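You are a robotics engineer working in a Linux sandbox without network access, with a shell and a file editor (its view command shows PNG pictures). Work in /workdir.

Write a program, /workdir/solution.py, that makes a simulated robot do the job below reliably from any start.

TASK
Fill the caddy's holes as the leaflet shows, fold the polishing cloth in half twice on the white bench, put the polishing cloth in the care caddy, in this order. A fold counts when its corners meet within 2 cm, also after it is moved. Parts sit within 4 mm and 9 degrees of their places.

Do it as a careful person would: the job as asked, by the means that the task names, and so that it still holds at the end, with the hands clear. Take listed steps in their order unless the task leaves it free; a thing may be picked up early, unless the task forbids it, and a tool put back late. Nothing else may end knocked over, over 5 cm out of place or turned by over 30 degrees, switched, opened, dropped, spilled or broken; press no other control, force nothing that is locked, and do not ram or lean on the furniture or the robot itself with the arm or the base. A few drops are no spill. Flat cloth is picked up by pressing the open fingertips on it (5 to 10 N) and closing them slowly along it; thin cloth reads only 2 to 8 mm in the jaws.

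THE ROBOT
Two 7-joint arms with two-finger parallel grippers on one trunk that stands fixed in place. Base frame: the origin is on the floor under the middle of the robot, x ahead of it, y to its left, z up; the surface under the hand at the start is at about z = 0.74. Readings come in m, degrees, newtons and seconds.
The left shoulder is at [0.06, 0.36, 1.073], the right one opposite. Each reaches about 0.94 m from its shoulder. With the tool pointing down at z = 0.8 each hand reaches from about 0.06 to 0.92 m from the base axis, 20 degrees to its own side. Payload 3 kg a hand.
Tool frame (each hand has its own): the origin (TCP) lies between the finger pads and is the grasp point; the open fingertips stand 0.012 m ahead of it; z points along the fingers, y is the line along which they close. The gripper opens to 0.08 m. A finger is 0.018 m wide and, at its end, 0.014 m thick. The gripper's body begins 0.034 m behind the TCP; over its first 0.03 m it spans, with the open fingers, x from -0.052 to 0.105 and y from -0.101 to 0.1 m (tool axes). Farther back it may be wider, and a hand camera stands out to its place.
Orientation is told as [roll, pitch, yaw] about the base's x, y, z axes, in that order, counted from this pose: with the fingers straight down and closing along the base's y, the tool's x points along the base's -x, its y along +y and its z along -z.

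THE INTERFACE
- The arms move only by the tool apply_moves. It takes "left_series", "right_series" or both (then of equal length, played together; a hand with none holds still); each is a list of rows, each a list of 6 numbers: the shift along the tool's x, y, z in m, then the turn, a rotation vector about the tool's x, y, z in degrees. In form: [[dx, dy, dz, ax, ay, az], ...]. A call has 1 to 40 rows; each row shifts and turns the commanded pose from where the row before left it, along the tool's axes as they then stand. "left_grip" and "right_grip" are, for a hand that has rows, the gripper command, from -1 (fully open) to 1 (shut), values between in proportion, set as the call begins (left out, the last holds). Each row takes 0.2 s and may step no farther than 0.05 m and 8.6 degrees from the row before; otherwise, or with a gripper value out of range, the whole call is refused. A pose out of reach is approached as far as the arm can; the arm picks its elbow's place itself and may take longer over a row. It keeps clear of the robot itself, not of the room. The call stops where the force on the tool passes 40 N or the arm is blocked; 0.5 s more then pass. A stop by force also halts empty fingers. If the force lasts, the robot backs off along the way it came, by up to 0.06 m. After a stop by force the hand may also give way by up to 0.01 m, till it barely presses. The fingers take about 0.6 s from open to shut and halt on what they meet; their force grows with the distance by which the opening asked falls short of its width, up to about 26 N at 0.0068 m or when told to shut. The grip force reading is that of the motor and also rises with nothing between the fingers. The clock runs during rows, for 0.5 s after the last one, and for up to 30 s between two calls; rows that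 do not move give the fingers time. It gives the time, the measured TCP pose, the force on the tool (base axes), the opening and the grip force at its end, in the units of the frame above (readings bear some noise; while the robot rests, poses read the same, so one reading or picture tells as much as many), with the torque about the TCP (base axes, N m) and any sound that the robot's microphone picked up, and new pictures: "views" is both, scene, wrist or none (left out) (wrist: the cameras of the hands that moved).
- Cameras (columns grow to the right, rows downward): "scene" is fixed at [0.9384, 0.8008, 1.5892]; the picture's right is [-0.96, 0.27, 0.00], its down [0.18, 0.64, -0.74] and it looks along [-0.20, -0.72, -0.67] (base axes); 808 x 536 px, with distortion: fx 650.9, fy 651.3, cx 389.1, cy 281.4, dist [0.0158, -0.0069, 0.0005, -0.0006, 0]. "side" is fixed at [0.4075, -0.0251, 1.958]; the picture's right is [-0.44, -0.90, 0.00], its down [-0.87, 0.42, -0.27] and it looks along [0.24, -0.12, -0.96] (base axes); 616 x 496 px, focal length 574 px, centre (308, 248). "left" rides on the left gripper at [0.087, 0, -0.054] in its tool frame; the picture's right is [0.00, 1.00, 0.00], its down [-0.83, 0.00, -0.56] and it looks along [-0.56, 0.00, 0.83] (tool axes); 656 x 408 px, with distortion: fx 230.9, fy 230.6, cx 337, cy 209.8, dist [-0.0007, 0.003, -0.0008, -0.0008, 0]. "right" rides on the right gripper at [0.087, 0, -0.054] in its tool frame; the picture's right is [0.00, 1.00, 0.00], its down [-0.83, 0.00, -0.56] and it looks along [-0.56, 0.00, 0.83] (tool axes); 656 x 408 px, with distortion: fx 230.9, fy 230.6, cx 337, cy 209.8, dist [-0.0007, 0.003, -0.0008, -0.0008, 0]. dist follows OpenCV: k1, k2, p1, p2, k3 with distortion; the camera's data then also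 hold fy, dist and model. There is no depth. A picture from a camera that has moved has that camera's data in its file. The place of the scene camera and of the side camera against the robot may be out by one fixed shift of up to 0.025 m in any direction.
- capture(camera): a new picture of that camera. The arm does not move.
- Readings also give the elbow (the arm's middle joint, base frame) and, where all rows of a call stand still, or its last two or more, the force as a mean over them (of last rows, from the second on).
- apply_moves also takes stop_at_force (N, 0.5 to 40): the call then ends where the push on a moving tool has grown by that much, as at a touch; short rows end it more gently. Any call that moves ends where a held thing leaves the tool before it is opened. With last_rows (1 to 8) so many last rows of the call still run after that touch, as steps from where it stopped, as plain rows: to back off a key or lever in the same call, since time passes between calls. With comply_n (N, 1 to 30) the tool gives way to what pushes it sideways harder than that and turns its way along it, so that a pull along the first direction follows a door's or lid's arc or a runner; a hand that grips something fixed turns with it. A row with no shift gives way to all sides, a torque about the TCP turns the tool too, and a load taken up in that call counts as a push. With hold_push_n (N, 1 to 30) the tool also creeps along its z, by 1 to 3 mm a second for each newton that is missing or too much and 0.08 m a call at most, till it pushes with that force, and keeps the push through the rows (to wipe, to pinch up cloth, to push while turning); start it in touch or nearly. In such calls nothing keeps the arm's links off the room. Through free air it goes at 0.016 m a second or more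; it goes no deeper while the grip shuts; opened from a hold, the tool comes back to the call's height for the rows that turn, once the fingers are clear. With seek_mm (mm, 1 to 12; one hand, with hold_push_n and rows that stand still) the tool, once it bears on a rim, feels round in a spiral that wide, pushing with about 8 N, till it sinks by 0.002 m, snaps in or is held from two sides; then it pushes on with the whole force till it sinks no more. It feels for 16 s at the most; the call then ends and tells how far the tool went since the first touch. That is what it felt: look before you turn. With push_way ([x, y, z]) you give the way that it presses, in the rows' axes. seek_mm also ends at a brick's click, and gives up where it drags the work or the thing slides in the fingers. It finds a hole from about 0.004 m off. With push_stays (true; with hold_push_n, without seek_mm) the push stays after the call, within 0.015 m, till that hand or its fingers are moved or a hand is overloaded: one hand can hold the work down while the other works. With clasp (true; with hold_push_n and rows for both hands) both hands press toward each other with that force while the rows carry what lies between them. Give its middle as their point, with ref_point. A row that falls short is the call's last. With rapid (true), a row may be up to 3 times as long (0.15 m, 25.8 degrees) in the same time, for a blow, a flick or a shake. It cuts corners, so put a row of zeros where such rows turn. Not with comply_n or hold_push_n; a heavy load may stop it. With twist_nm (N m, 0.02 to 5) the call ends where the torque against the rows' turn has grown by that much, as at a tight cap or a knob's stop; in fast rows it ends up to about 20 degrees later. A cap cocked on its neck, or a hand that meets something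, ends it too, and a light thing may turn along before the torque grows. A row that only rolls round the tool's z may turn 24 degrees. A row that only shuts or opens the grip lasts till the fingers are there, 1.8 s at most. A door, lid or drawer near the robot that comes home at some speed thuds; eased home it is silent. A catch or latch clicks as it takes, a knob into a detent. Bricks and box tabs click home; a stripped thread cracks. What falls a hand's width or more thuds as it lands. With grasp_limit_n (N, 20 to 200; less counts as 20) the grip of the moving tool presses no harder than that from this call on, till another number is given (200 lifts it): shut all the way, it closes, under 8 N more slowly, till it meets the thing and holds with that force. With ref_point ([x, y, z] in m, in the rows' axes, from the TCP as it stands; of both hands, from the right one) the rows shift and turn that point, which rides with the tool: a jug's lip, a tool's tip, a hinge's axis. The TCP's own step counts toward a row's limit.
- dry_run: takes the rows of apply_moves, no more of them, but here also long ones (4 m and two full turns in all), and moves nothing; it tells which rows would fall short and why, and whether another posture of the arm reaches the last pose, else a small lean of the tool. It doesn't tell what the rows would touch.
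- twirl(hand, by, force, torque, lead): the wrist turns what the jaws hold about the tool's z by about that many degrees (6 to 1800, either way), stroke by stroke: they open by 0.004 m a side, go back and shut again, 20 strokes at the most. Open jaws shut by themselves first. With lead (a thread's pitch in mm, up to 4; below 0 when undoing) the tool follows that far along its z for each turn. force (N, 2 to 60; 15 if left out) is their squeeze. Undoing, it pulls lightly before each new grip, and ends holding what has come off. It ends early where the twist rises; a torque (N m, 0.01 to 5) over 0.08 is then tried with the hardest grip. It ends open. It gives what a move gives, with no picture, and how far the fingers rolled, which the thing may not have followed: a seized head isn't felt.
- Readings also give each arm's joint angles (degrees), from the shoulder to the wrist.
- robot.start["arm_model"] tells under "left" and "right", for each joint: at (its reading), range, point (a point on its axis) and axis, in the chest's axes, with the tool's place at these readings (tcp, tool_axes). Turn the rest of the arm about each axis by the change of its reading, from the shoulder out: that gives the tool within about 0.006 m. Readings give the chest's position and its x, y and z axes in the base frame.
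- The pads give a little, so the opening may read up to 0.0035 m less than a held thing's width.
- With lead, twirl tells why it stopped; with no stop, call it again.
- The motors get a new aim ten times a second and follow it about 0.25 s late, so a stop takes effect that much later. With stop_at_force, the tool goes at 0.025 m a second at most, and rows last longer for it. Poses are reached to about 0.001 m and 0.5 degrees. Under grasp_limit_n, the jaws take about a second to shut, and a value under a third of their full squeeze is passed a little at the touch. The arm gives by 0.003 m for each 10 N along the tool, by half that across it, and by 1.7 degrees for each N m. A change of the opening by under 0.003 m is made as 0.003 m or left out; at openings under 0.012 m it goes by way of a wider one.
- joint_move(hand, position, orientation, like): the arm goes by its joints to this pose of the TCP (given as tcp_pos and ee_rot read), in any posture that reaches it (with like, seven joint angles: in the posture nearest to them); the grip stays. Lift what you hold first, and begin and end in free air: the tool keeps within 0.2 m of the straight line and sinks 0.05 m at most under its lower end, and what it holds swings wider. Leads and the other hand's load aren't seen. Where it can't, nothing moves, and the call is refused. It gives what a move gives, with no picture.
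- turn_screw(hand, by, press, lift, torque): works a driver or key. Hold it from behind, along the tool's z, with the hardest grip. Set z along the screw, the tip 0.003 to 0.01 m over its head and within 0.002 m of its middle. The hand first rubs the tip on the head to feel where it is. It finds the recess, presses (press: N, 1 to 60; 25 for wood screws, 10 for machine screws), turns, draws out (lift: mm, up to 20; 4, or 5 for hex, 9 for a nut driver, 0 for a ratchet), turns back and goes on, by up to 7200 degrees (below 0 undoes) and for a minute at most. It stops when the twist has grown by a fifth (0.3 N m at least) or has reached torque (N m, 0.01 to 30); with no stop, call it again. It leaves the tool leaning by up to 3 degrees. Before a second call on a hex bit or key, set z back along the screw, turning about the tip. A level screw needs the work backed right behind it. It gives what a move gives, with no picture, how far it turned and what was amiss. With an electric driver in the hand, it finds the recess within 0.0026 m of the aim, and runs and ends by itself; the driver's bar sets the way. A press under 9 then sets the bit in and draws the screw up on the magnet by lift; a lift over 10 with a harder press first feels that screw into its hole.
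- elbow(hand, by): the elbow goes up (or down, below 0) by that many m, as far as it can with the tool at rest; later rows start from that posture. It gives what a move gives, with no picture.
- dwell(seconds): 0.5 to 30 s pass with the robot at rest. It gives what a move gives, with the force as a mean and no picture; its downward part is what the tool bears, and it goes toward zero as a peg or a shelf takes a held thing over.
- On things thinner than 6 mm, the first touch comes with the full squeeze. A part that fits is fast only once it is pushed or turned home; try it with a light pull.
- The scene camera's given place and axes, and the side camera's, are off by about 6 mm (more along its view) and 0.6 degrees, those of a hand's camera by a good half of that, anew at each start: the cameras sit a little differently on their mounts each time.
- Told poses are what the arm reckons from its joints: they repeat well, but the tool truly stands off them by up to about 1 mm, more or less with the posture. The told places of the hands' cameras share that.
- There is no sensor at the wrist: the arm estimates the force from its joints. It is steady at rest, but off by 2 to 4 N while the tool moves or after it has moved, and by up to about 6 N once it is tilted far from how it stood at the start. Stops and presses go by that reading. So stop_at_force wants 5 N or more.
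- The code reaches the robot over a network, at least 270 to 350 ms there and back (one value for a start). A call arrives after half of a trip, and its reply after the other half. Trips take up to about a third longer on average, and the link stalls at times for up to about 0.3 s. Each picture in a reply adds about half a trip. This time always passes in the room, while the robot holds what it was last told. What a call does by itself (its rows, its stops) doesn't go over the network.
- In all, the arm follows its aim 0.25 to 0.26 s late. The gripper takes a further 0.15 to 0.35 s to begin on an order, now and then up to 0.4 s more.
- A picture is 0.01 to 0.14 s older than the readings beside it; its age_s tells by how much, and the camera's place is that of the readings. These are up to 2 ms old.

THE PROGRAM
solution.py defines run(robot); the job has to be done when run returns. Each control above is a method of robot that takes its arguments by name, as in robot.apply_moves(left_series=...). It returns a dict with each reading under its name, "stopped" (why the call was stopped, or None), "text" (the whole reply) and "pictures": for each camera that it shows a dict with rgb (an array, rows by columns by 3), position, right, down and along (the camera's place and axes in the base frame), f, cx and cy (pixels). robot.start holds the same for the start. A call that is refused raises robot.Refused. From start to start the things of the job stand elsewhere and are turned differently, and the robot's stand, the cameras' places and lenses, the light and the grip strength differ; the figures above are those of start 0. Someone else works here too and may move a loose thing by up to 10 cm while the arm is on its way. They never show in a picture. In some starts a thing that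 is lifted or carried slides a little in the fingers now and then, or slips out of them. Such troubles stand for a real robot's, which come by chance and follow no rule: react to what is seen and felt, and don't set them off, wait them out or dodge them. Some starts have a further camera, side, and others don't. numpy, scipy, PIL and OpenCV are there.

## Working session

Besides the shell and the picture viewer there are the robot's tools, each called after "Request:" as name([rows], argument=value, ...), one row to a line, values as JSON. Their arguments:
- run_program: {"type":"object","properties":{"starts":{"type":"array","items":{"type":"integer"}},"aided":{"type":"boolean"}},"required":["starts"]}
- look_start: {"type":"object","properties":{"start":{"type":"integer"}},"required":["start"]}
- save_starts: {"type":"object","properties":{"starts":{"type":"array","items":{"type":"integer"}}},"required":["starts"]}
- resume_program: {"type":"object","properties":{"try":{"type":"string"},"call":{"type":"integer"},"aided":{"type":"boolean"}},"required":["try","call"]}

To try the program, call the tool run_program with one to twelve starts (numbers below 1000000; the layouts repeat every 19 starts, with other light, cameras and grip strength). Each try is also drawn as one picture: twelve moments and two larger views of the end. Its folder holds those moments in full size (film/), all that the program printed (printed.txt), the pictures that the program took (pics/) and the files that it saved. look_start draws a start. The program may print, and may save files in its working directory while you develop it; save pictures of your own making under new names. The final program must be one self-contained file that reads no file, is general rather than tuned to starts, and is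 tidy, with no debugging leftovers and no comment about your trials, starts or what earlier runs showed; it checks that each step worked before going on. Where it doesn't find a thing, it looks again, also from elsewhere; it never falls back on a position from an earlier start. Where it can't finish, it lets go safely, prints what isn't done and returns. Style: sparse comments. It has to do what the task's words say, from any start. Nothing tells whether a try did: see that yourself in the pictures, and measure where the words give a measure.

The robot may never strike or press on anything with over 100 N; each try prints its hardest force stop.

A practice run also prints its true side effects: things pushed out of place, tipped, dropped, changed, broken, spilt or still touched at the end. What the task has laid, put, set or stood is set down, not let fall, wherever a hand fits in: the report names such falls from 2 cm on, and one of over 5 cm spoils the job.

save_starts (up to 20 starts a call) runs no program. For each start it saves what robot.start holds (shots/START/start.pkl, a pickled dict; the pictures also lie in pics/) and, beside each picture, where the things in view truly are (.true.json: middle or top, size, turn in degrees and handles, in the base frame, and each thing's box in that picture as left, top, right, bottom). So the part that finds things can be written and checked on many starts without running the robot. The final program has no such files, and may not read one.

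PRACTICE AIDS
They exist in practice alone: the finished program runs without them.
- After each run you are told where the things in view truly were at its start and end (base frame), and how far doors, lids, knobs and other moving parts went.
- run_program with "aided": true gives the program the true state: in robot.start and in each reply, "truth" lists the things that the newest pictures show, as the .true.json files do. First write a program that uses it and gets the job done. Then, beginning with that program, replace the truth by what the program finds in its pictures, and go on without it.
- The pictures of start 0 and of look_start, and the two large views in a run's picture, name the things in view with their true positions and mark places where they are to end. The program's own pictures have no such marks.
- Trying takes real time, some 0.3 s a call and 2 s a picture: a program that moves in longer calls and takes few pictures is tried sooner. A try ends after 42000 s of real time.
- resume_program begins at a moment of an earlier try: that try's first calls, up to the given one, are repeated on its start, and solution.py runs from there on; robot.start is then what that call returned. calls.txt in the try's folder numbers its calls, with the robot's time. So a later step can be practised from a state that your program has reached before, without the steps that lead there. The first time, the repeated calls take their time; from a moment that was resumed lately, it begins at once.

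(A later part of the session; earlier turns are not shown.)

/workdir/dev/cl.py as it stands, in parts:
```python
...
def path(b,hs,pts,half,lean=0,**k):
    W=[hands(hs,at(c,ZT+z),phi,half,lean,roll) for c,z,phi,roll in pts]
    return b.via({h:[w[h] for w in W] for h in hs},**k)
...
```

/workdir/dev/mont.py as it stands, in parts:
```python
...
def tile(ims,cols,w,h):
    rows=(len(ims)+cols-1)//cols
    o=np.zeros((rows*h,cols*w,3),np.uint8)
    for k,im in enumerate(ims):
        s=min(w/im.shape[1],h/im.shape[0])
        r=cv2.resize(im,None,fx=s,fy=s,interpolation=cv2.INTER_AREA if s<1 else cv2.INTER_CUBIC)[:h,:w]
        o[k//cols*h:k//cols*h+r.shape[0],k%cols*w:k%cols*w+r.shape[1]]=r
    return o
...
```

```bash
cd /workdir; ls; ls dev runs; cat dev/base.py
```

```text
dev
pics
runs
shots
solution.py
start0
v
dev:
base.py
cl.py
e10.py
e2.py
e3.py
e4.py
e5.py
e6.py
e7.py
e8.py
e9.py
geo.py
mont.py
ov.py
rep.sh
sh2.py
show.py
t1.py

runs:
002_start3
003_start1
004_start1
005_start1
005_start13
006_start1
006_start108
006_start13
006_start20
006_start32
006_start39
006_start51
006_start58
006_start70
006_start77
006_start89
006_start96
007_start1
007_start108
007_start13
007_start20
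007_start32
007_start39
007_start51
007_start58
007_start70
007_start77
007_start89
007_start96
008_start1
008_start16
009_start1
009_start108
009_start13
009_start20
009_start32
009_start39
009_start51
009_start58
009_start70
009_start77
009_start89
009_start96
010_start1
010_start101
010_start20
010_start25
010_start39
010_start44
010_start58
010_start6
010_start63
010_start77
010_start82
010_start96
011_start1
011_start101
011_start20
011_start25
011_start39
011_start44
011_start58
011_start6
011_start63
011_start77
011_start82
011_start96
012_start1
012_start101
012_start20
012_start25
012_start39
012_start44
012_start58
012_start6
012_start63
012_start77
012_start82
012_start96
import numpy as np, pickle, os, time
from scipy.spatial.transform import Rotation as Rot
np.set_printoptions(precision=4,suppress=True,linewidth=200)
R0=np.diag([-1.,1,-1]); H=['left','right']; Z=np.array([0,0,1.])
def L(*a): print(*a,file=open('log.txt','a'))
def ori(yaw=0,lean=0,roll=0): return Rot.from_euler('xyz',[roll,-lean,yaw],degrees=True).as_matrix()@R0
def unit(v): return np.asarray(v,float)/np.linalg.norm(v)
def yawx(v): return np.degrees(np.arctan2(-v[1],-v[0]))
def startno(): return int(os.getcwd().split('start')[-1].split('_')[0])
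def about(ax,deg): return Rot.from_rotvec(unit(ax)*np.radians(deg)).as_matrix()
def at(p,z): return np.array([p[0],p[1],z])
class B:
    def __init__(s,robot):
        s.robot=robot; s.r=robot.start; s.T={}; s.see(robot.start)
    def see(s,r):
        for t in r.get('truth',[]):
            s.T[t['name']+('T' if 'top' in t else '')]=t
    def pose(s,h):
        r=s.r; return np.array(r[h+'_tcp_pos']),Rot.from_euler('xyz',r[h+'_ee_rot'],degrees=True).as_matrix()@R0
    def call(s,tag='',**k):
        t=time.time(); r=s.robot.apply_moves(**k); s.r=r; s.see(r)
        for h in H:
            if h+'_series' in k: L(tag,h[0],r[h+'_tcp_pos'],r[h+'_ee_rot'],'F',r[h+'_contact_force'],'w',r[h+'_grip_width'],r['clock'],r['stopped'] or '',round(time.time()-t))
        return r
    def series(s,ways,step,ang):
        cur={h:s.pose(h) for h in ways}; out={h:[] for h in ways}
        for i in range(len(next(iter(ways.values())))):
            n=1;d={}
            for h in ways:
                p0,Ra=cur[h]; p,R=ways[h][i]; p=np.array(p,float); rv=Rot.from_matrix(Ra.T@R).as_rotvec(); d[h]=(p0,Ra,p,rv); cur[h]=(p,R)
                n=max(n,int(np.ceil(max(np.linalg.norm(p-p0)/step,np.degrees(np.linalg.norm(rv))/ang))))
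            for h,(p0,Ra,p,rv) in d.items():
                for j in range(n): out[h].append(list((Ra@Rot.from_rotvec(rv*j/n).as_matrix()).T@(p-p0)/n)+list(np.degrees(rv)/n))
        return {h+'_series':v for h,v in out.items()}
    def via(s,ways,step=0.04,ang=8,tag='',grip=None,**k):
        if grip is not None:
            for h in ways: k[h+'_grip']=1-(grip[h] if isinstance(grip,dict) else grip)/0.04
        r=s.call(tag,**s.series(ways,step,ang),**k)
        if any(np.linalg.norm(s.pose(h)[0]-ways[h][-1][0])>0.006 for h in ways): L('!! short',tag,r['stopped'],r['text'][-200:].replace('\n','|'))
        return r
    def go(s,goals,**k): return s.via({h:[g] for h,g in goals.items()},**k)
    def still(s,hs,n,tag='',grip=None,**k):
        for h in hs:
            k[h+'_series']=[[0]*6]*n
            if grip is not None: k[h+'_grip']=1-(grip[h] if isinstance(grip,dict) else grip)/0.04
        return s.call(tag,**k)
    def corners(s): return np.array(s.T['polishing cloth']['own_corners'])
    def up(s,hs,dz,**k): return s.go({h:(s.pose(h)[0]+Z*dz,s.pose(h)[1]) for h in hs},**k)
    def pinch(s,goals,W,speed,F=7):
        hs=list(goals)
        s.go({h:(at(p,0.80),R) for h,(p,R) in goals.items()},grip=W)
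        s.go({h:(at(p,0.7545),R) for h,(p,R) in goals.items()},step=0.02)
        s.still(hs,3,hold_push_n=F,tag='push')
        k={}
        if speed=='limit': k['grasp_limit_n']=25
        if speed=='steps': speed=3
        if isinstance(speed,int):
            for f in np.linspace(1,0.1,speed+1)[1:-1]: s.still(hs,1,grip={h:W[h]*f for h in hs},hold_push_n=F,tag='part')
        s.still(hs,4,grip=0,hold_push_n=F,tag='shut',views='wrist',**k)
        return all(s.r[h+'_grip_width']>0.0013 for h in hs)
def mm(v): return np.round(np.asarray(v)*1000).astype(int).tolist()
```

```bash
cd /workdir; cat dev/cl.py; cat dev/e10.py; cat dev/rep.sh; cat dev/geo.py; cat dev/mont.py
```

```text
def mm(v): return np.round(np.asarray(v)*1000).astype(int).tolist()
def dirv(a): return np.array([np.cos(np.radians(a)),np.sin(np.radians(a)),0])
def ang(v): return np.degrees(np.arctan2(v[1],v[0]))
ZT=0.7535
def hands(hs,c,phi,half,lean=0,roll=0):
    s=dirv(phi); o={}
    for h in hs:
        out=s if h=='left' else -s
        o[h]=(c+out*half,about(s,roll)@about(np.cross(Z,out),lean)@ori(phi-180 if h=='left' else phi))
    return o
def slew(b,goals,**k):
    ways={}
    for h,(p,R) in goals.items():
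        p0,Ra=b.pose(h); ways[h]=[(p0+(p-p0)*u,None) for u in (0.5,1)]
        y0=yawx(Ra[:,0]); y1=yawx(R[:,0])
        if h=='left': y0-=360*(y0>90); y1-=360*(y1>90)
        else: y0+=360*(y0<-90); y1+=360*(y1<-90)
        ways[h]=[(p0+(p-p0)*.5,ori((y0+y1)/2)),(p,R)]
    return b.via(ways,**k)
def path(b,hs,pts,half,lean=0,**k):
    W=[hands(hs,at(c,ZT+z),phi,half,lean,roll) for c,z,phi,roll in pts]
    return b.via({h:[w[h] for w in W] for h in hs},**k)
def grab(b,hs,c,phi,half,W,F,lean=0,sp=3):
    G=hands(hs,at(c,0.9),phi,half+0.03*(len(hs)>1),lean); slew(b,G,grip=W)
    ok=b.pinch(hands(hs,c,phi,half,lean),{h:W for h in hs},sp,F)
    L('# held',[b.r[h+'_grip_width']*1000 for h in hs],mm(b.corners())); return ok
def hoist(b,hs,c,phi,half,lean,top,c2,phi2):
    pts=[(c,z,phi,0) for z in [0.015]+list(np.arange(0.04,top,0.035))+[top]]
    n=int(max(2,abs(phi2-phi)/7,np.linalg.norm((c2-c)[:2])/0.025))
    pts+=[(c+(c2-c)*u,top,phi+(phi2-phi)*u,0) for u in np.linspace(0,1,n+1)[1:]]+[(c2,top,phi2,0)]*3
    path(b,hs,pts,half,lean,views='both',tag='hoist'); L('# hung',[b.r[h+'_grip_width']*1000 for h in hs],mm(b.corners()))
def letgo(b,hs,w=0.08,back=None):
    b.still(hs,3,grip=w)
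    b.go({h:(b.pose(h)[0]-b.pose(h)[1][:,2]*0.08,b.pose(h)[1]) for h in hs},step=0.02,views='wrist')
    b.up(hs,0.1,views='both')
def zlay(b,hs,G,phi,half,lean,S,bottom):
    d=dirv(phi-90)
    way=[(0,0.27),(0.02,0.255),(0.045,0.24),(0.07,0.225),(0.095,0.205),(0.12,0.18),(0.14,0.155),(0.155,0.13),(0.16,0.11),(0.15,0.10),(0.13,0.095),(0.105,0.09),(0.08,0.075),(0.06,0.055)]
    path(b,hs,[(G+d*u,z,phi,0) for u,z in way],half,lean,views='both',tag='lay'); C=b.corners(); L('# laid',mm(C))
    e=np.mean([(C[i]-G)@d for i in bottom]); L('# bottom at',mm([(C[i]-G)@d for i in bottom]))
    E=G+d*(e+S-0.019)
    path(b,hs,[(E+d*u,z,phi,0) for u,z in [(0.015,0.04),(0.005,0.02),(0,0.005)]],half,lean,views='wrist',tag='land')
    letgo(b,hs)
def slay(b,hs,G,phi,half,lean,roll):
    d=dirv(phi-90)
    way=[(0,0.135),(0.02,0.118),(0.045,0.098),(0.07,0.075),(0.095,0.05),(0.118,0.026),(0.135,0.012),(0.145,0.008)]
    path(b,hs,[(G+d*u,z,phi,roll*min(1,k/5)) for k,(u,z) in enumerate(way)],half,lean,views='both',tag='lay'); L('# laid',mm(b.corners()))
    letgo(b,hs,0.03 if roll else 0.05)
def rep(b,tag,d):
    C=b.corners(); s=np.cross(Z,d); L('##',tag,[mm([(c-C[0])@d,(c-C[0])@s,c[2]-.741]) for c in C],{k:v for k,v in b.T['polishing cloth'].items() if k not in('name','own_corners','box','corners','middle')})

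SW=[(0,0.135),(0.02,0.118),(0.045,0.098),(0.07,0.075),(0.095,0.05),(0.118,0.026),(0.135,0.012),(0.145,0.008)]
def slay2(b,hs,G,d,phi,half,lean,w,n=0.131,low=0.008):
    way=[(u*n/0.131,max(low,z*n/0.131)) for u,z in SW]
    path(b,hs,[(G+d*u,z,phi,0) for u,z in way],half,lean,views='wrist',tag='lay'); L('# laid',mm(b.corners()))
    letgo(b,hs,w)
def fold1(b,bias=0.0035):
    C=b.corners(); x0=b.T['white benchT']['top'][0]-0.33; yr=C[:,1].min()+0.01
    d=unit(at(C[3]+C[2]-C[0]-C[1],0)); phi=ang(d)+90; p1=22; d1=dirv(p1+90); cs=np.array([x0+0.185,yr+0.123,0]); G=cs-d1*0.072
    c=C.mean(0)+d*bias
    if not grab(b,H,c,phi,0.131,0.04,7): return
    hoist(b,H,c,phi,0.131,0,0.16,G-d1*0.02,p1); slay2(b,H,G,d1,p1,0.131,0,0.05)
    rep(b,'fold1',d1); return x0,yr
def scoop(b,h,edge,o,W,out,tilt,F,n=4):
    ph=ang(o)-90; ph+=360*(ph<-90); s=np.cross(Z,o)
    R=about(s,tilt)@ori(ph); c=edge+o*(out-W/2)
    slew(b,{h:(at(c,0.9),R)},grip=W); b.go({h:(at(c,0.80),R)}); b.go({h:(at(c,0.7575),R)},step=0.02)
    b.still([h],3,hold_push_n=F,tag='push')
    for k in range(n):
        w=W*(1-(k+1)/n); st=list(R.T@(-o*W/2/n/2))+[0,0,0]
        b.call('scoop',**{h+'_series':[st,st]+[[0]*6]*(3 if k==n-1 else 0),h+'_grip':1-w/0.04},hold_push_n=F,views='wrist' if k in(1,n-1) else 'none')
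    L('# held',[b.r[h+'_grip_width']*1000],mm(b.corners())); return ph
def fold1(b,bias=0.0035,W=0.04,rot=0,p1=22):
    C=b.corners(); x0=b.T['white benchT']['top'][0]-0.33; yr=C[:,1].min()+0.01
    d=unit(at(C[3]+C[2]-C[0]-C[1],0)); phi=ang(d)+90+rot; d1=dirv(p1+90); cs=np.array([x0+0.185,yr+0.123,0]); G=cs-d1*0.072
    c=C.mean(0)+d*bias
    if not grab(b,H,c,phi,0.131,W,7): return
    hoist(b,H,c,phi,0.131,0,0.16,G-d1*0.02,p1); slay2(b,H,G,d1,p1,0.131,0,0.05,0.151-W/2)
    rep(b,'fold1',d1); return x0,yr
def scoop2(b,hs,edges,o,phi,G,out,tilt,F,anch=1,n=3):
    W=G+out; s=np.cross(Z,o); R={h:about(s,tilt)@ori(phi-180 if h=='left' else phi) for h in hs}; c={h:edges[h]+o*(out-W/2) for h in hs}
    sp={h:dirv(phi)*0.02*(1 if h=='left' else -1)*(len(hs)>1) for h in hs}
    slew(b,{h:(at(c[h]+sp[h],0.88),R[h]) for h in hs},grip=W); b.go({h:(at(c[h],0.80),R[h]) for h in hs}); b.go({h:(at(c[h],0.756),R[h]) for h in hs},step=0.02)
    b.still(hs,3,hold_push_n=F,tag='push')
    for k in range(n):
        w=W*(1-(k+1)/n); kw={}
        for h in hs:
            st=list(R[h].T@(-o*anch*W/2/n/2))+[0,0,0]
            kw[h+'_series']=[st,st]+[[0]*6]*(3 if k==n-1 else 0); kw[h+'_grip']=1-w/0.04
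        b.call('scoop',**kw,hold_push_n=F,views='wrist' if k else 'none')
    L('# held',[round(b.r[h+'_grip_width']*1000,1) for h in hs],mm(b.corners()))
    return min(b.r[h+'_grip_width'] for h in hs)>0.0012
VAR={0:dict(m='Z',G=.04,a=1,t=2.5),1:dict(m='Z',G=.05,a=1,t=2.5),2:dict(m='Z',G=.032,a=1,t=5),3:dict(m='O',G=.032,a=1,t=2.5),4:dict(m='O',G=.04,a=0,t=4),5:dict(m='O',G=.05,a=1,t=5)}
def run(robot):
    b=B(robot); k=startno()//19%6; V=VAR[k]; L(V)
    x0,yr=fold1(b) if startno()%19==1 else fold1(b,0.0035,0.078,-2)
    C=b.corners(); r=(C[1]+C[2])/2; l=(C[0]+C[3])/2; e=unit(at(l-r,0)); dd=np.cross(Z,e)
    p2=ang(dd); half=0.055; r=r+e*(min(C@e)-r@e); m=r+dd*0.073
    if not scoop2(b,H,{'left':m+dd*half,'right':m-dd*half},-e,p2,V['G'],0.008,V['t'],6,V['a']): return
    c=(b.pose('left')[0]+b.pose('right')[0])/2
    if V['m']=='Z':
        G=np.array([x0+0.05,yr+0.09,0]); d2=dirv(5); p3=95
        hoist(b,H,c,p2,half,0,0.29,G-d2*0.01,p3); rep(b,'hung',d2)
        zlay(b,H,G,p3,half,0,V['G'],(0,3)); o=-d2; s2=np.cross(Z,d2)
    else:
        path(b,H,[(c+e*u,z,p2,0) for u,z in [(0,0.015),(-0.01,0.04),(-0.035,0.07),(-0.065,0.09),(-0.095,0.10),(-0.12,0.10)]],half,0,views='both',tag='drag')
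        C=b.corners(); L('# hung',mm(C)); d2=e; s2=dd; o=e
        E=(C[0]+C[3])/2+dd*0.073-e*(V['G']-0.002)
        way=[(-0.16,0.10),(-0.135,0.108),(-0.11,0.108),(-0.08,0.10),(-0.055,0.085),(-0.035,0.062),(-0.02,0.045),(-0.008,0.027),(0,0.012),(0,0.012)]
        path(b,H,[(E+e*u,z,p2,0) for u,z in way],half,0,views='wrist',tag='arc'); L('# laid',mm(b.corners()))
        letgo(b,H)
    rep(b,'fold2',d2)
    C=b.corners()
    if max(np.linalg.norm(a-c) for a in C for c in C)>0.035: return
    b.go({'left':(np.array([0.5,0.55,1.0]),ori(-45))})
    K=o*max(C@o)+s2*(C@s2).mean(); ph=ang(s2)
    if not scoop2(b,['right'],{'right':K+s2*0.035},o,ph,0.05,0.008,4,7): return
    c=b.pose('right')[0]; n=0.105
    hoist(b,['right'],c,ph,0,0,n+0.06,c-o*(n+0.01),ph); rep(b,'hung',d2)
    slay2(b,['right'],c-o*(n-0.01),o,ph,0,0,0.08,n); rep(b,'moved',d2)
for d in $(ls -d runs/$1_start* | sort -t t -k3 -n); do echo "== ${d#*start} $(head -1 $d/log.txt)"; grep -E "^## (fold|moved)|^# held|^# bottom|^!!" $d/log.txt | sed -e 's/^# held \(\[[^]]*\]\).*/held \1/' -e "s/'centre': \[[^]]*\], //" | cut -c1-${2:-200}; done
import numpy as np, cv2, pickle
from scipy.spatial.transform import Rotation as Rot
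from scipy.optimize import least_squares
class Cam:
    def __init__(s,p):
        s.rgb=p['rgb']; s.c=np.array(p['position'],float)
        M=np.stack([p['right'],p['down'],p['along']],1).astype(float)
        u,_,v=np.linalg.svd(M); s.R=u@v
        s.K=np.array([[p['f'],0,p['cx']],[0,p.get('fy',p['f']),p['cy']],[0,0,1.]]); s.d=np.array(p.get('dist',[0]*5),float)
    def proj(s,P):
        q=(np.asarray(P,float)-s.c)@s.R; x=q[...,0]/q[...,2]; y=q[...,1]/q[...,2]
        k1,k2,p1,p2,k3=s.d; r2=x*x+y*y; k=1+k1*r2+k2*r2**2+k3*r2**3
        return np.stack([s.K[0,0]*(x*k+2*p1*x*y+p2*(r2+2*x*x))+s.K[0,2],s.K[1,1]*(y*k+p1*(r2+2*y*y)+2*p2*x*y)+s.K[1,2]],-1)
    def ray(s,uv):
        n=cv2.undistortPoints(np.asarray(uv,float).reshape(-1,1,2),s.K,s.d)[:,0]
        return np.c_[n,np.ones(len(n))]@s.R.T
    def hit(s,uv,z):
        r=s.ray(uv); return s.c+r*((z-s.c[2])/r[:,2:])
    def rect(s,O,U,V,nu,nv):
        a,b=np.meshgrid(np.arange(nu),np.arange(nv))
        uv=s.proj(O+a[...,None]*U+b[...,None]*V).astype(np.float32)
        return cv2.remap(s.rgb,uv[...,0],uv[...,1],cv2.INTER_CUBIC)
import pickle,json,numpy as np,cv2,sys
def tile(ims,cols,w,h):
    rows=(len(ims)+cols-1)//cols
    o=np.zeros((rows*h,cols*w,3),np.uint8)
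    for k,im in enumerate(ims):
        s=min(w/im.shape[1],h/im.shape[0])
        r=cv2.resize(im,None,fx=s,fy=s,interpolation=cv2.INTER_AREA if s<1 else cv2.INTER_CUBIC)[:h,:w]
        o[k//cols*h:k//cols*h+r.shape[0],k%cols*w:k%cols*w+r.shape[1]]=r
    return o
if __name__=='__main__':
  for part,(a,b) in enumerate([(1,7),(7,13),(13,19)]):
    ims=[]
    for i in range(a,b):
        s=pickle.load(open(f'shots/{i}/start.pkl','rb'))
        im=s['pictures']['scene']['rgb'][...,::-1].copy()
        cv2.putText(im,str(i),(10,30),0,1,(0,0,255),2)
        ims.append(im)
    cv2.imwrite(f'v/scene{part}.png',tile(ims,3,660,450))
```

View /workdir/start0/pics/000_scene.png

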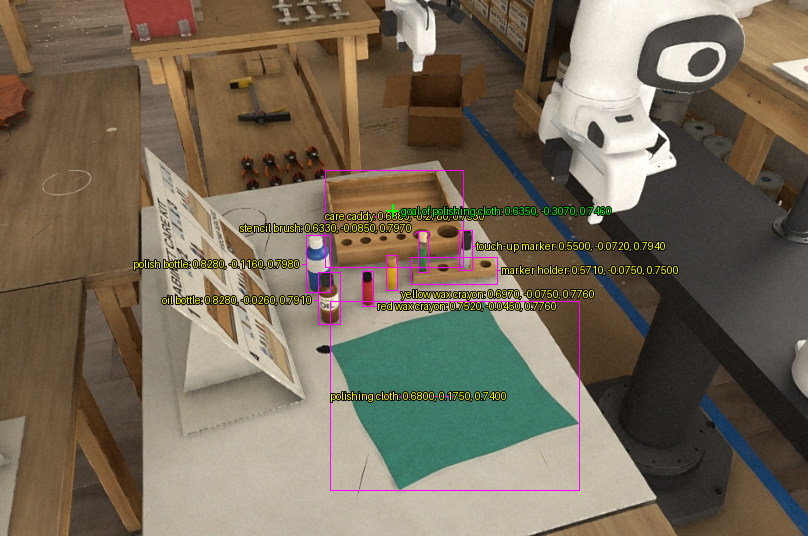

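```bash
cd /workdir; bash dev/rep.sh 012 220; ls runs/012_start6 runs/012_start6/pics runs/012_start6/film; cat dev/show.py dev/sh2.py
```

```text
== 1 {'m': 'Z', 'G': 0.04, 'a': 1, 't': 2.5}
held [2.0, 2.0]
## fold1 [[0, 0, 0], [1, 304, 0], [-2, 306, 1], [-1, 4, 1]] {'top_z': 0.758, 'lies_open': 0.52}
held [2.7, 2.0]
# bottom at [24, 9]
## fold2 [[0, 0, 0], [67, -33, 1], [2, -73, 1], [-14, -90, 1]] {'top_z': 0.779, 'lies_open': 0.31}
== 6 {'m': 'Z', 'G': 0.04, 'a': 1, 't': 2.5}
held [3.6, 2.9]
!! short hoist None he tool's z of: [90.0, -260.0]|right joints allow a turn about the tool's z of: [110.0, -260.0]|chest position: [0.0002, 0.0001, 1.0731]|chest axes: [[1.0, 0.0, 0.0], [0.0, 1.0, 0.0], [0.0, 0.0, 1.0]]
## fold1 [[0, 0, 0], [-20, 303, 0], [-23, 305, 1], [-2, 4, 1]] {'top_z': 0.771, 'lies_open': 0.49}
held [6.4, 2.4]
# bottom at [-12, 8]
## fold2 [[0, 0, 0], [15, 9, 2], [12, 6, 1], [18, -8, 0]] {'top_z': 0.781, 'lies_open': 0.26}
held [3.1]
## moved [[0, 0, 0], [7, -5, 2], [9, -7, 9], [60, -38, 0]] {'top_z': 0.785, 'lies_open': 0.27}
== 20 {'m': 'Z', 'G': 0.05, 'a': 1, 't': 2.5}
held [2.2, 1.9]
## fold1 [[0, 0, 0], [-1, 302, 0], [-4, 308, 1], [-1, 7, 1]] {'top_z': 0.755, 'lies_open': 0.54}
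held [3.8, 11.2]
# bottom at [-23, 34]
## fold2 [[0, 0, 0], [103, -61, 6], [33, -117, 0], [53, -107, 3]] {'top_z': 0.782, 'lies_open': 0.33}
== 25 {'m': 'Z', 'G': 0.05, 'a': 1, 't': 2.5}
held [3.2, 3.8]
## fold1 [[0, 0, 0], [-19, 302, 0], [-21, 302, 1], [4, 3, 2]] {'top_z': 0.767, 'lies_open': 0.49}
held [4.9, 3.0]
# bottom at [-6, 31]
## fold2 [[0, 0, 0], [33, -16, 0], [26, -11, 0], [30, -38, 0]] {'top_z': 0.767, 'lies_open': 0.28}
== 39 {'m': 'Z', 'G': 0.032, 'a': 1, 't': 5}
held [1.8, 1.8]
## fold1 [[0, 0, 0], [0, 303, 0], [-5, 308, 1], [0, 5, 1]] {'top_z': 0.755, 'lies_open': 0.54}
held [5.1, 3.0]
# bottom at [22, 18]
## fold2 [[0, 0, 0], [92, 134, 0], [6, -15, 4], [-4, -18, 0]] {'top_z': 0.771, 'lies_open': 0.3}
== 44 {'m': 'Z', 'G': 0.032, 'a': 1, 't': 5}
held [4.3, 2.9]
## fold1 [[0, 0, 0], [4, 300, 0], [-2, 294, 0], [22, -7, 0]] {'top_z': 0.766, 'lies_open': 0.49}
held [1.9, 4.3]
# bottom at [35, 21]
## fold2 [[0, 0, 0], [78, 80, 15], [34, -83, 0], [-15, -34, 0]] {'top_z': 0.771, 'lies_open': 0.31}
== 58 {'m': 'O', 'G': 0.032, 'a': 1, 't': 2.5}
held [2.0, 1.9]
## fold1 [[0, 0, 0], [-3, 303, 0], [-5, 308, 1], [0, 9, 1]] {'top_z': 0.755, 'lies_open': 0.53}
held [2.9, 2.0]
## fold2 [[0, 0, 0], [-130, 126, 17], [-16, 13, 17], [-6, -1, 1]] {'top_z': 0.771, 'lies_open': 0.29}
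== 63 {'m': 'O', 'G': 0.032, 'a': 1, 't': 2.5}
held [3.6, 2.6]
!! short hoist None the tool's z of: [90.0, -260.0]|right joints allow a turn about the tool's z of: [110.0, -260.0]|chest position: [-0.0001, -0.0, 1.0729]|chest axes: [[1.0, 0.0, 0.0], [0.0, 1.0, 0.0], [0.0, 0.0, 1.0]]
## fold1 [[0, 0, 0], [42, 300, 0], [32, 277, 0], [57, -23, 0]] {'top_z': 0.756, 'lies_open': 0.52}
held [6.5, 1.3]
## fold2 [[0, 0, 0], [-138, 119, 19], [-20, 26, 0], [19, 47, 0]] {'top_z': 0.767, 'lies_open': 0.3}
== 77 {'m': 'O', 'G': 0.04, 'a': 0, 't': 4}
held [2.2, 2.0]
## fold1 [[0, 0, 0], [-2, 303, 0], [-5, 308, 1], [0, 6, 1]] {'top_z': 0.755, 'lies_open': 0.53}
held [6.1, 6.6]
!! short drag stopped in row 3 (right hand): the held thing left the tool; the commanded pose is now the measured one 73]|chest axes: [[1.0, 0.0, 0.0], [0.0, 1.0, 0.0], [0.0, 0.0, 1.0]]|head pan, tilt: [-2.4, 47.5]|stopp
## fold2 [[0, 0, 0], [-181, 140, 0], [-125, 116, 1], [-8, 2, 1]] {'top_z': 0.782, 'lies_open': 0.32}
== 82 {'m': 'O', 'G': 0.04, 'a': 0, 't': 4}
held [4.5, 2.9]
## fold1 [[0, 0, 0], [5, 301, 0], [0, 296, 1], [20, -6, 0]] {'top_z': 0.767, 'lies_open': 0.49}
held [2.7, 1.7]
## fold2 [[0, 0, 0], [-163, 141, 0], [-2, 16, 2], [7, 20, 0]] {'top_z': 0.776, 'lies_open': 0.28}
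== 96 {'m': 'O', 'G': 0.05, 'a': 1, 't': 5}
held [2.1, 2.1]
## fold1 [[0, 0, 0], [-9, 303, 0], [-14, 313, 1], [-14, 13, 1]] {'top_z': 0.767, 'lies_open': 0.52}
held [3.5, 10.8]
## fold2 [[0, 0, 0], [-137, 87, 10], [-17, 2, 8], [-11, -17, 0]] {'top_z': 0.767, 'lies_open': 0.3}
== 101 {'m': 'O', 'G': 0.05, 'a': 1, 't': 5}
held [2.3, 2.7]
## fold1 [[0, 0, 0], [-23, 301, 0], [-23, 303, 1], [-2, 4, 1]] {'top_z': 0.769, 'lies_open': 0.49}
held [3.2, 0.0]
runs/012_start6:
calls.txt
film
film.png
log.txt
pics
printed.txt
solution.py

runs/012_start6/film:
00_0s.png
01_13s.png
02_19s.png
03_30s.png
04_39s.png
05_44s.png
06_58s.png
07_64s.png
08_71s.png
09_85s.png
10_91s.png
11_95s.png

runs/012_start6/pics:
000_left.json
000_left.png
000_right.json
000_right.png
000_scene.json
000_scene.png
000_side.json
000_side.png
009_left.json
009_left.png
009_right.json
009_right.png
011_left.json
011_left.png
011_right.json
011_right.png
011_scene.json
011_scene.png
012_left.json
012_left.png
012_right.json
012_right.png
015_left.json
015_left.png
015_right.json
015_right.png
016_left.json
016_left.png
016_right.json
016_right.png
016_scene.json
016_scene.png
024_left.json
024_left.png
024_right.json
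024_right.png
025_left.json
025_left.png
025_right.json
025_right.png
026_left.json
026_left.png
026_right.json
026_right.png
026_scene.json
026_scene.png
027_left.json
027_left.png
027_right.json
027_right.png
027_scene.json
027_scene.png
028_left.json
028_left.png
028_right.json
028_right.png
030_left.json
030_left.png
030_right.json
030_right.png
032_left.json
032_left.png
032_right.json
032_right.png
032_scene.json
032_scene.png
041_right.json
041_right.png
042_right.json
042_right.png
043_right.json
043_right.png
043_scene.json
043_scene.png
044_right.json
044_right.png
047_right.json
047_right.png
048_right.json
048_right.png
048_scene.json
048_scene.png
import sys,cv2,glob
sys.path.insert(0,'/workdir/dev')
from mont import tile
out=sys.argv[1]; cols=int(sys.argv[2]); w=int(sys.argv[3]); fs=sys.argv[4:]
ims=[]
for f in fs:
    im=cv2.imread(f); cv2.putText(im,f.split('/')[-1][:-4],(5,18),0,0.6,(0,255,255),2); ims.append(im)
h=int(w*ims[0].shape[0]/ims[0].shape[1])
cv2.imwrite(out,tile(ims,cols,w,h))
import cv2,glob,sys
sys.path.insert(0,'/workdir/dev')
from mont import tile
run=sys.argv[1]; cols=int(sys.argv[2]); w=int(sys.argv[3]); ims=[]
for spec in sys.argv[4:]:
    cam,*rest=spec.split(':')
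    fs=sorted(glob.glob(f'/workdir/runs/{run}/pics/*_{cam}.png'))[1:]
    if rest and rest[0]: fs=[fs[int(i)] for i in rest[0].split(',')] if ',' in rest[0] or '~' not in rest[0] else fs[slice(*[int(x) if x else None for x in rest[0].split('~')])]
    for f in fs:
        im=cv2.imread(f)
        if len(rest)>1:
            x0,y0,x1,y1=map(int,rest[1].split(',')); im=im[y0:y1,x0:x1]
        s=w/im.shape[1]; im=cv2.resize(im,None,fx=s,fy=s,interpolation=cv2.INTER_AREA if s<1 else cv2.INTER_CUBIC)
        cv2.putText(im,f.split('/')[-1][:-4],(5,18),0,0.55,(0,255,255),2); ims.append(im)
cv2.imwrite('/workdir/v/a.png',tile(ims,cols,w,ims[0].shape[0]))
```

```bash
cd /workdir; grep -n "scoop\|VAR" dev/e8.py dev/e9.py | cut -c1-260; python3 - <<'E'
import cv2,glob,sys
sys.path.insert(0,'dev')
from mont import tile
ims=[]
for s in (1,39,6):
    fs=sorted(glob.glob(f'runs/012_start{s}/pics/*_right.png'))
    print([f[-13:-10] for f in fs])
    for f in fs[6:9]:
        im=cv2.imread(f)[130:408,170:510]; im=cv2.resize(im,None,fx=1.5,fy=1.5,interpolation=cv2.INTER_CUBIC); cv2.putText(im,f'{s} '+f[-13:-10],(5,18),0,.6,(0,255,255),2); ims.append(im)
cv2.imwrite('v/a.png',tile(ims,3,510,417))
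E
```

```text
dev/e8.py:1:VAR={0:dict(f2='S',W=.04,F=7,ins=.02),1:dict(f2='S',W=.06,F=7,ins=.02),2:dict(f2='S',W=.05,F=12,ins=.012),
dev/e8.py:8:    b=B(robot); C=b.corners(); V=VAR[startno()//19%6]; L(V)
dev/e9.py:1:VAR={0:dict(F=6,io=.015,sp=3),1:dict(F=6,io=.015,sp=8),2:dict(F=10,io=.015,sp=3),3:dict(F=4,io=.015,sp=3),4:dict(F=6,io=.023,sp='limit'),5:dict(F=10,io=.02,sp=8)}
dev/e9.py:3:    b=B(robot); k=startno()//19%6; V=VAR[k]; L(V)
dev/e9.py:16:    ph=scoop(b,'right',edge,o,0.06,0.008,tilt,8); c=b.pose('right')[0]; n=0.105
['000', '009', '010', '011', '014', '015', '023', '024', '025', '026', '027', '029', '031']
['000', '009', '010', '011', '014', '015', '023', '024', '025', '026', '027', '030', '031']
['000', '009', '011', '012', '015', '016', '024', '025', '026', '027', '028', '030', '032', '041', '042', '043', '044', '047', '048']
```

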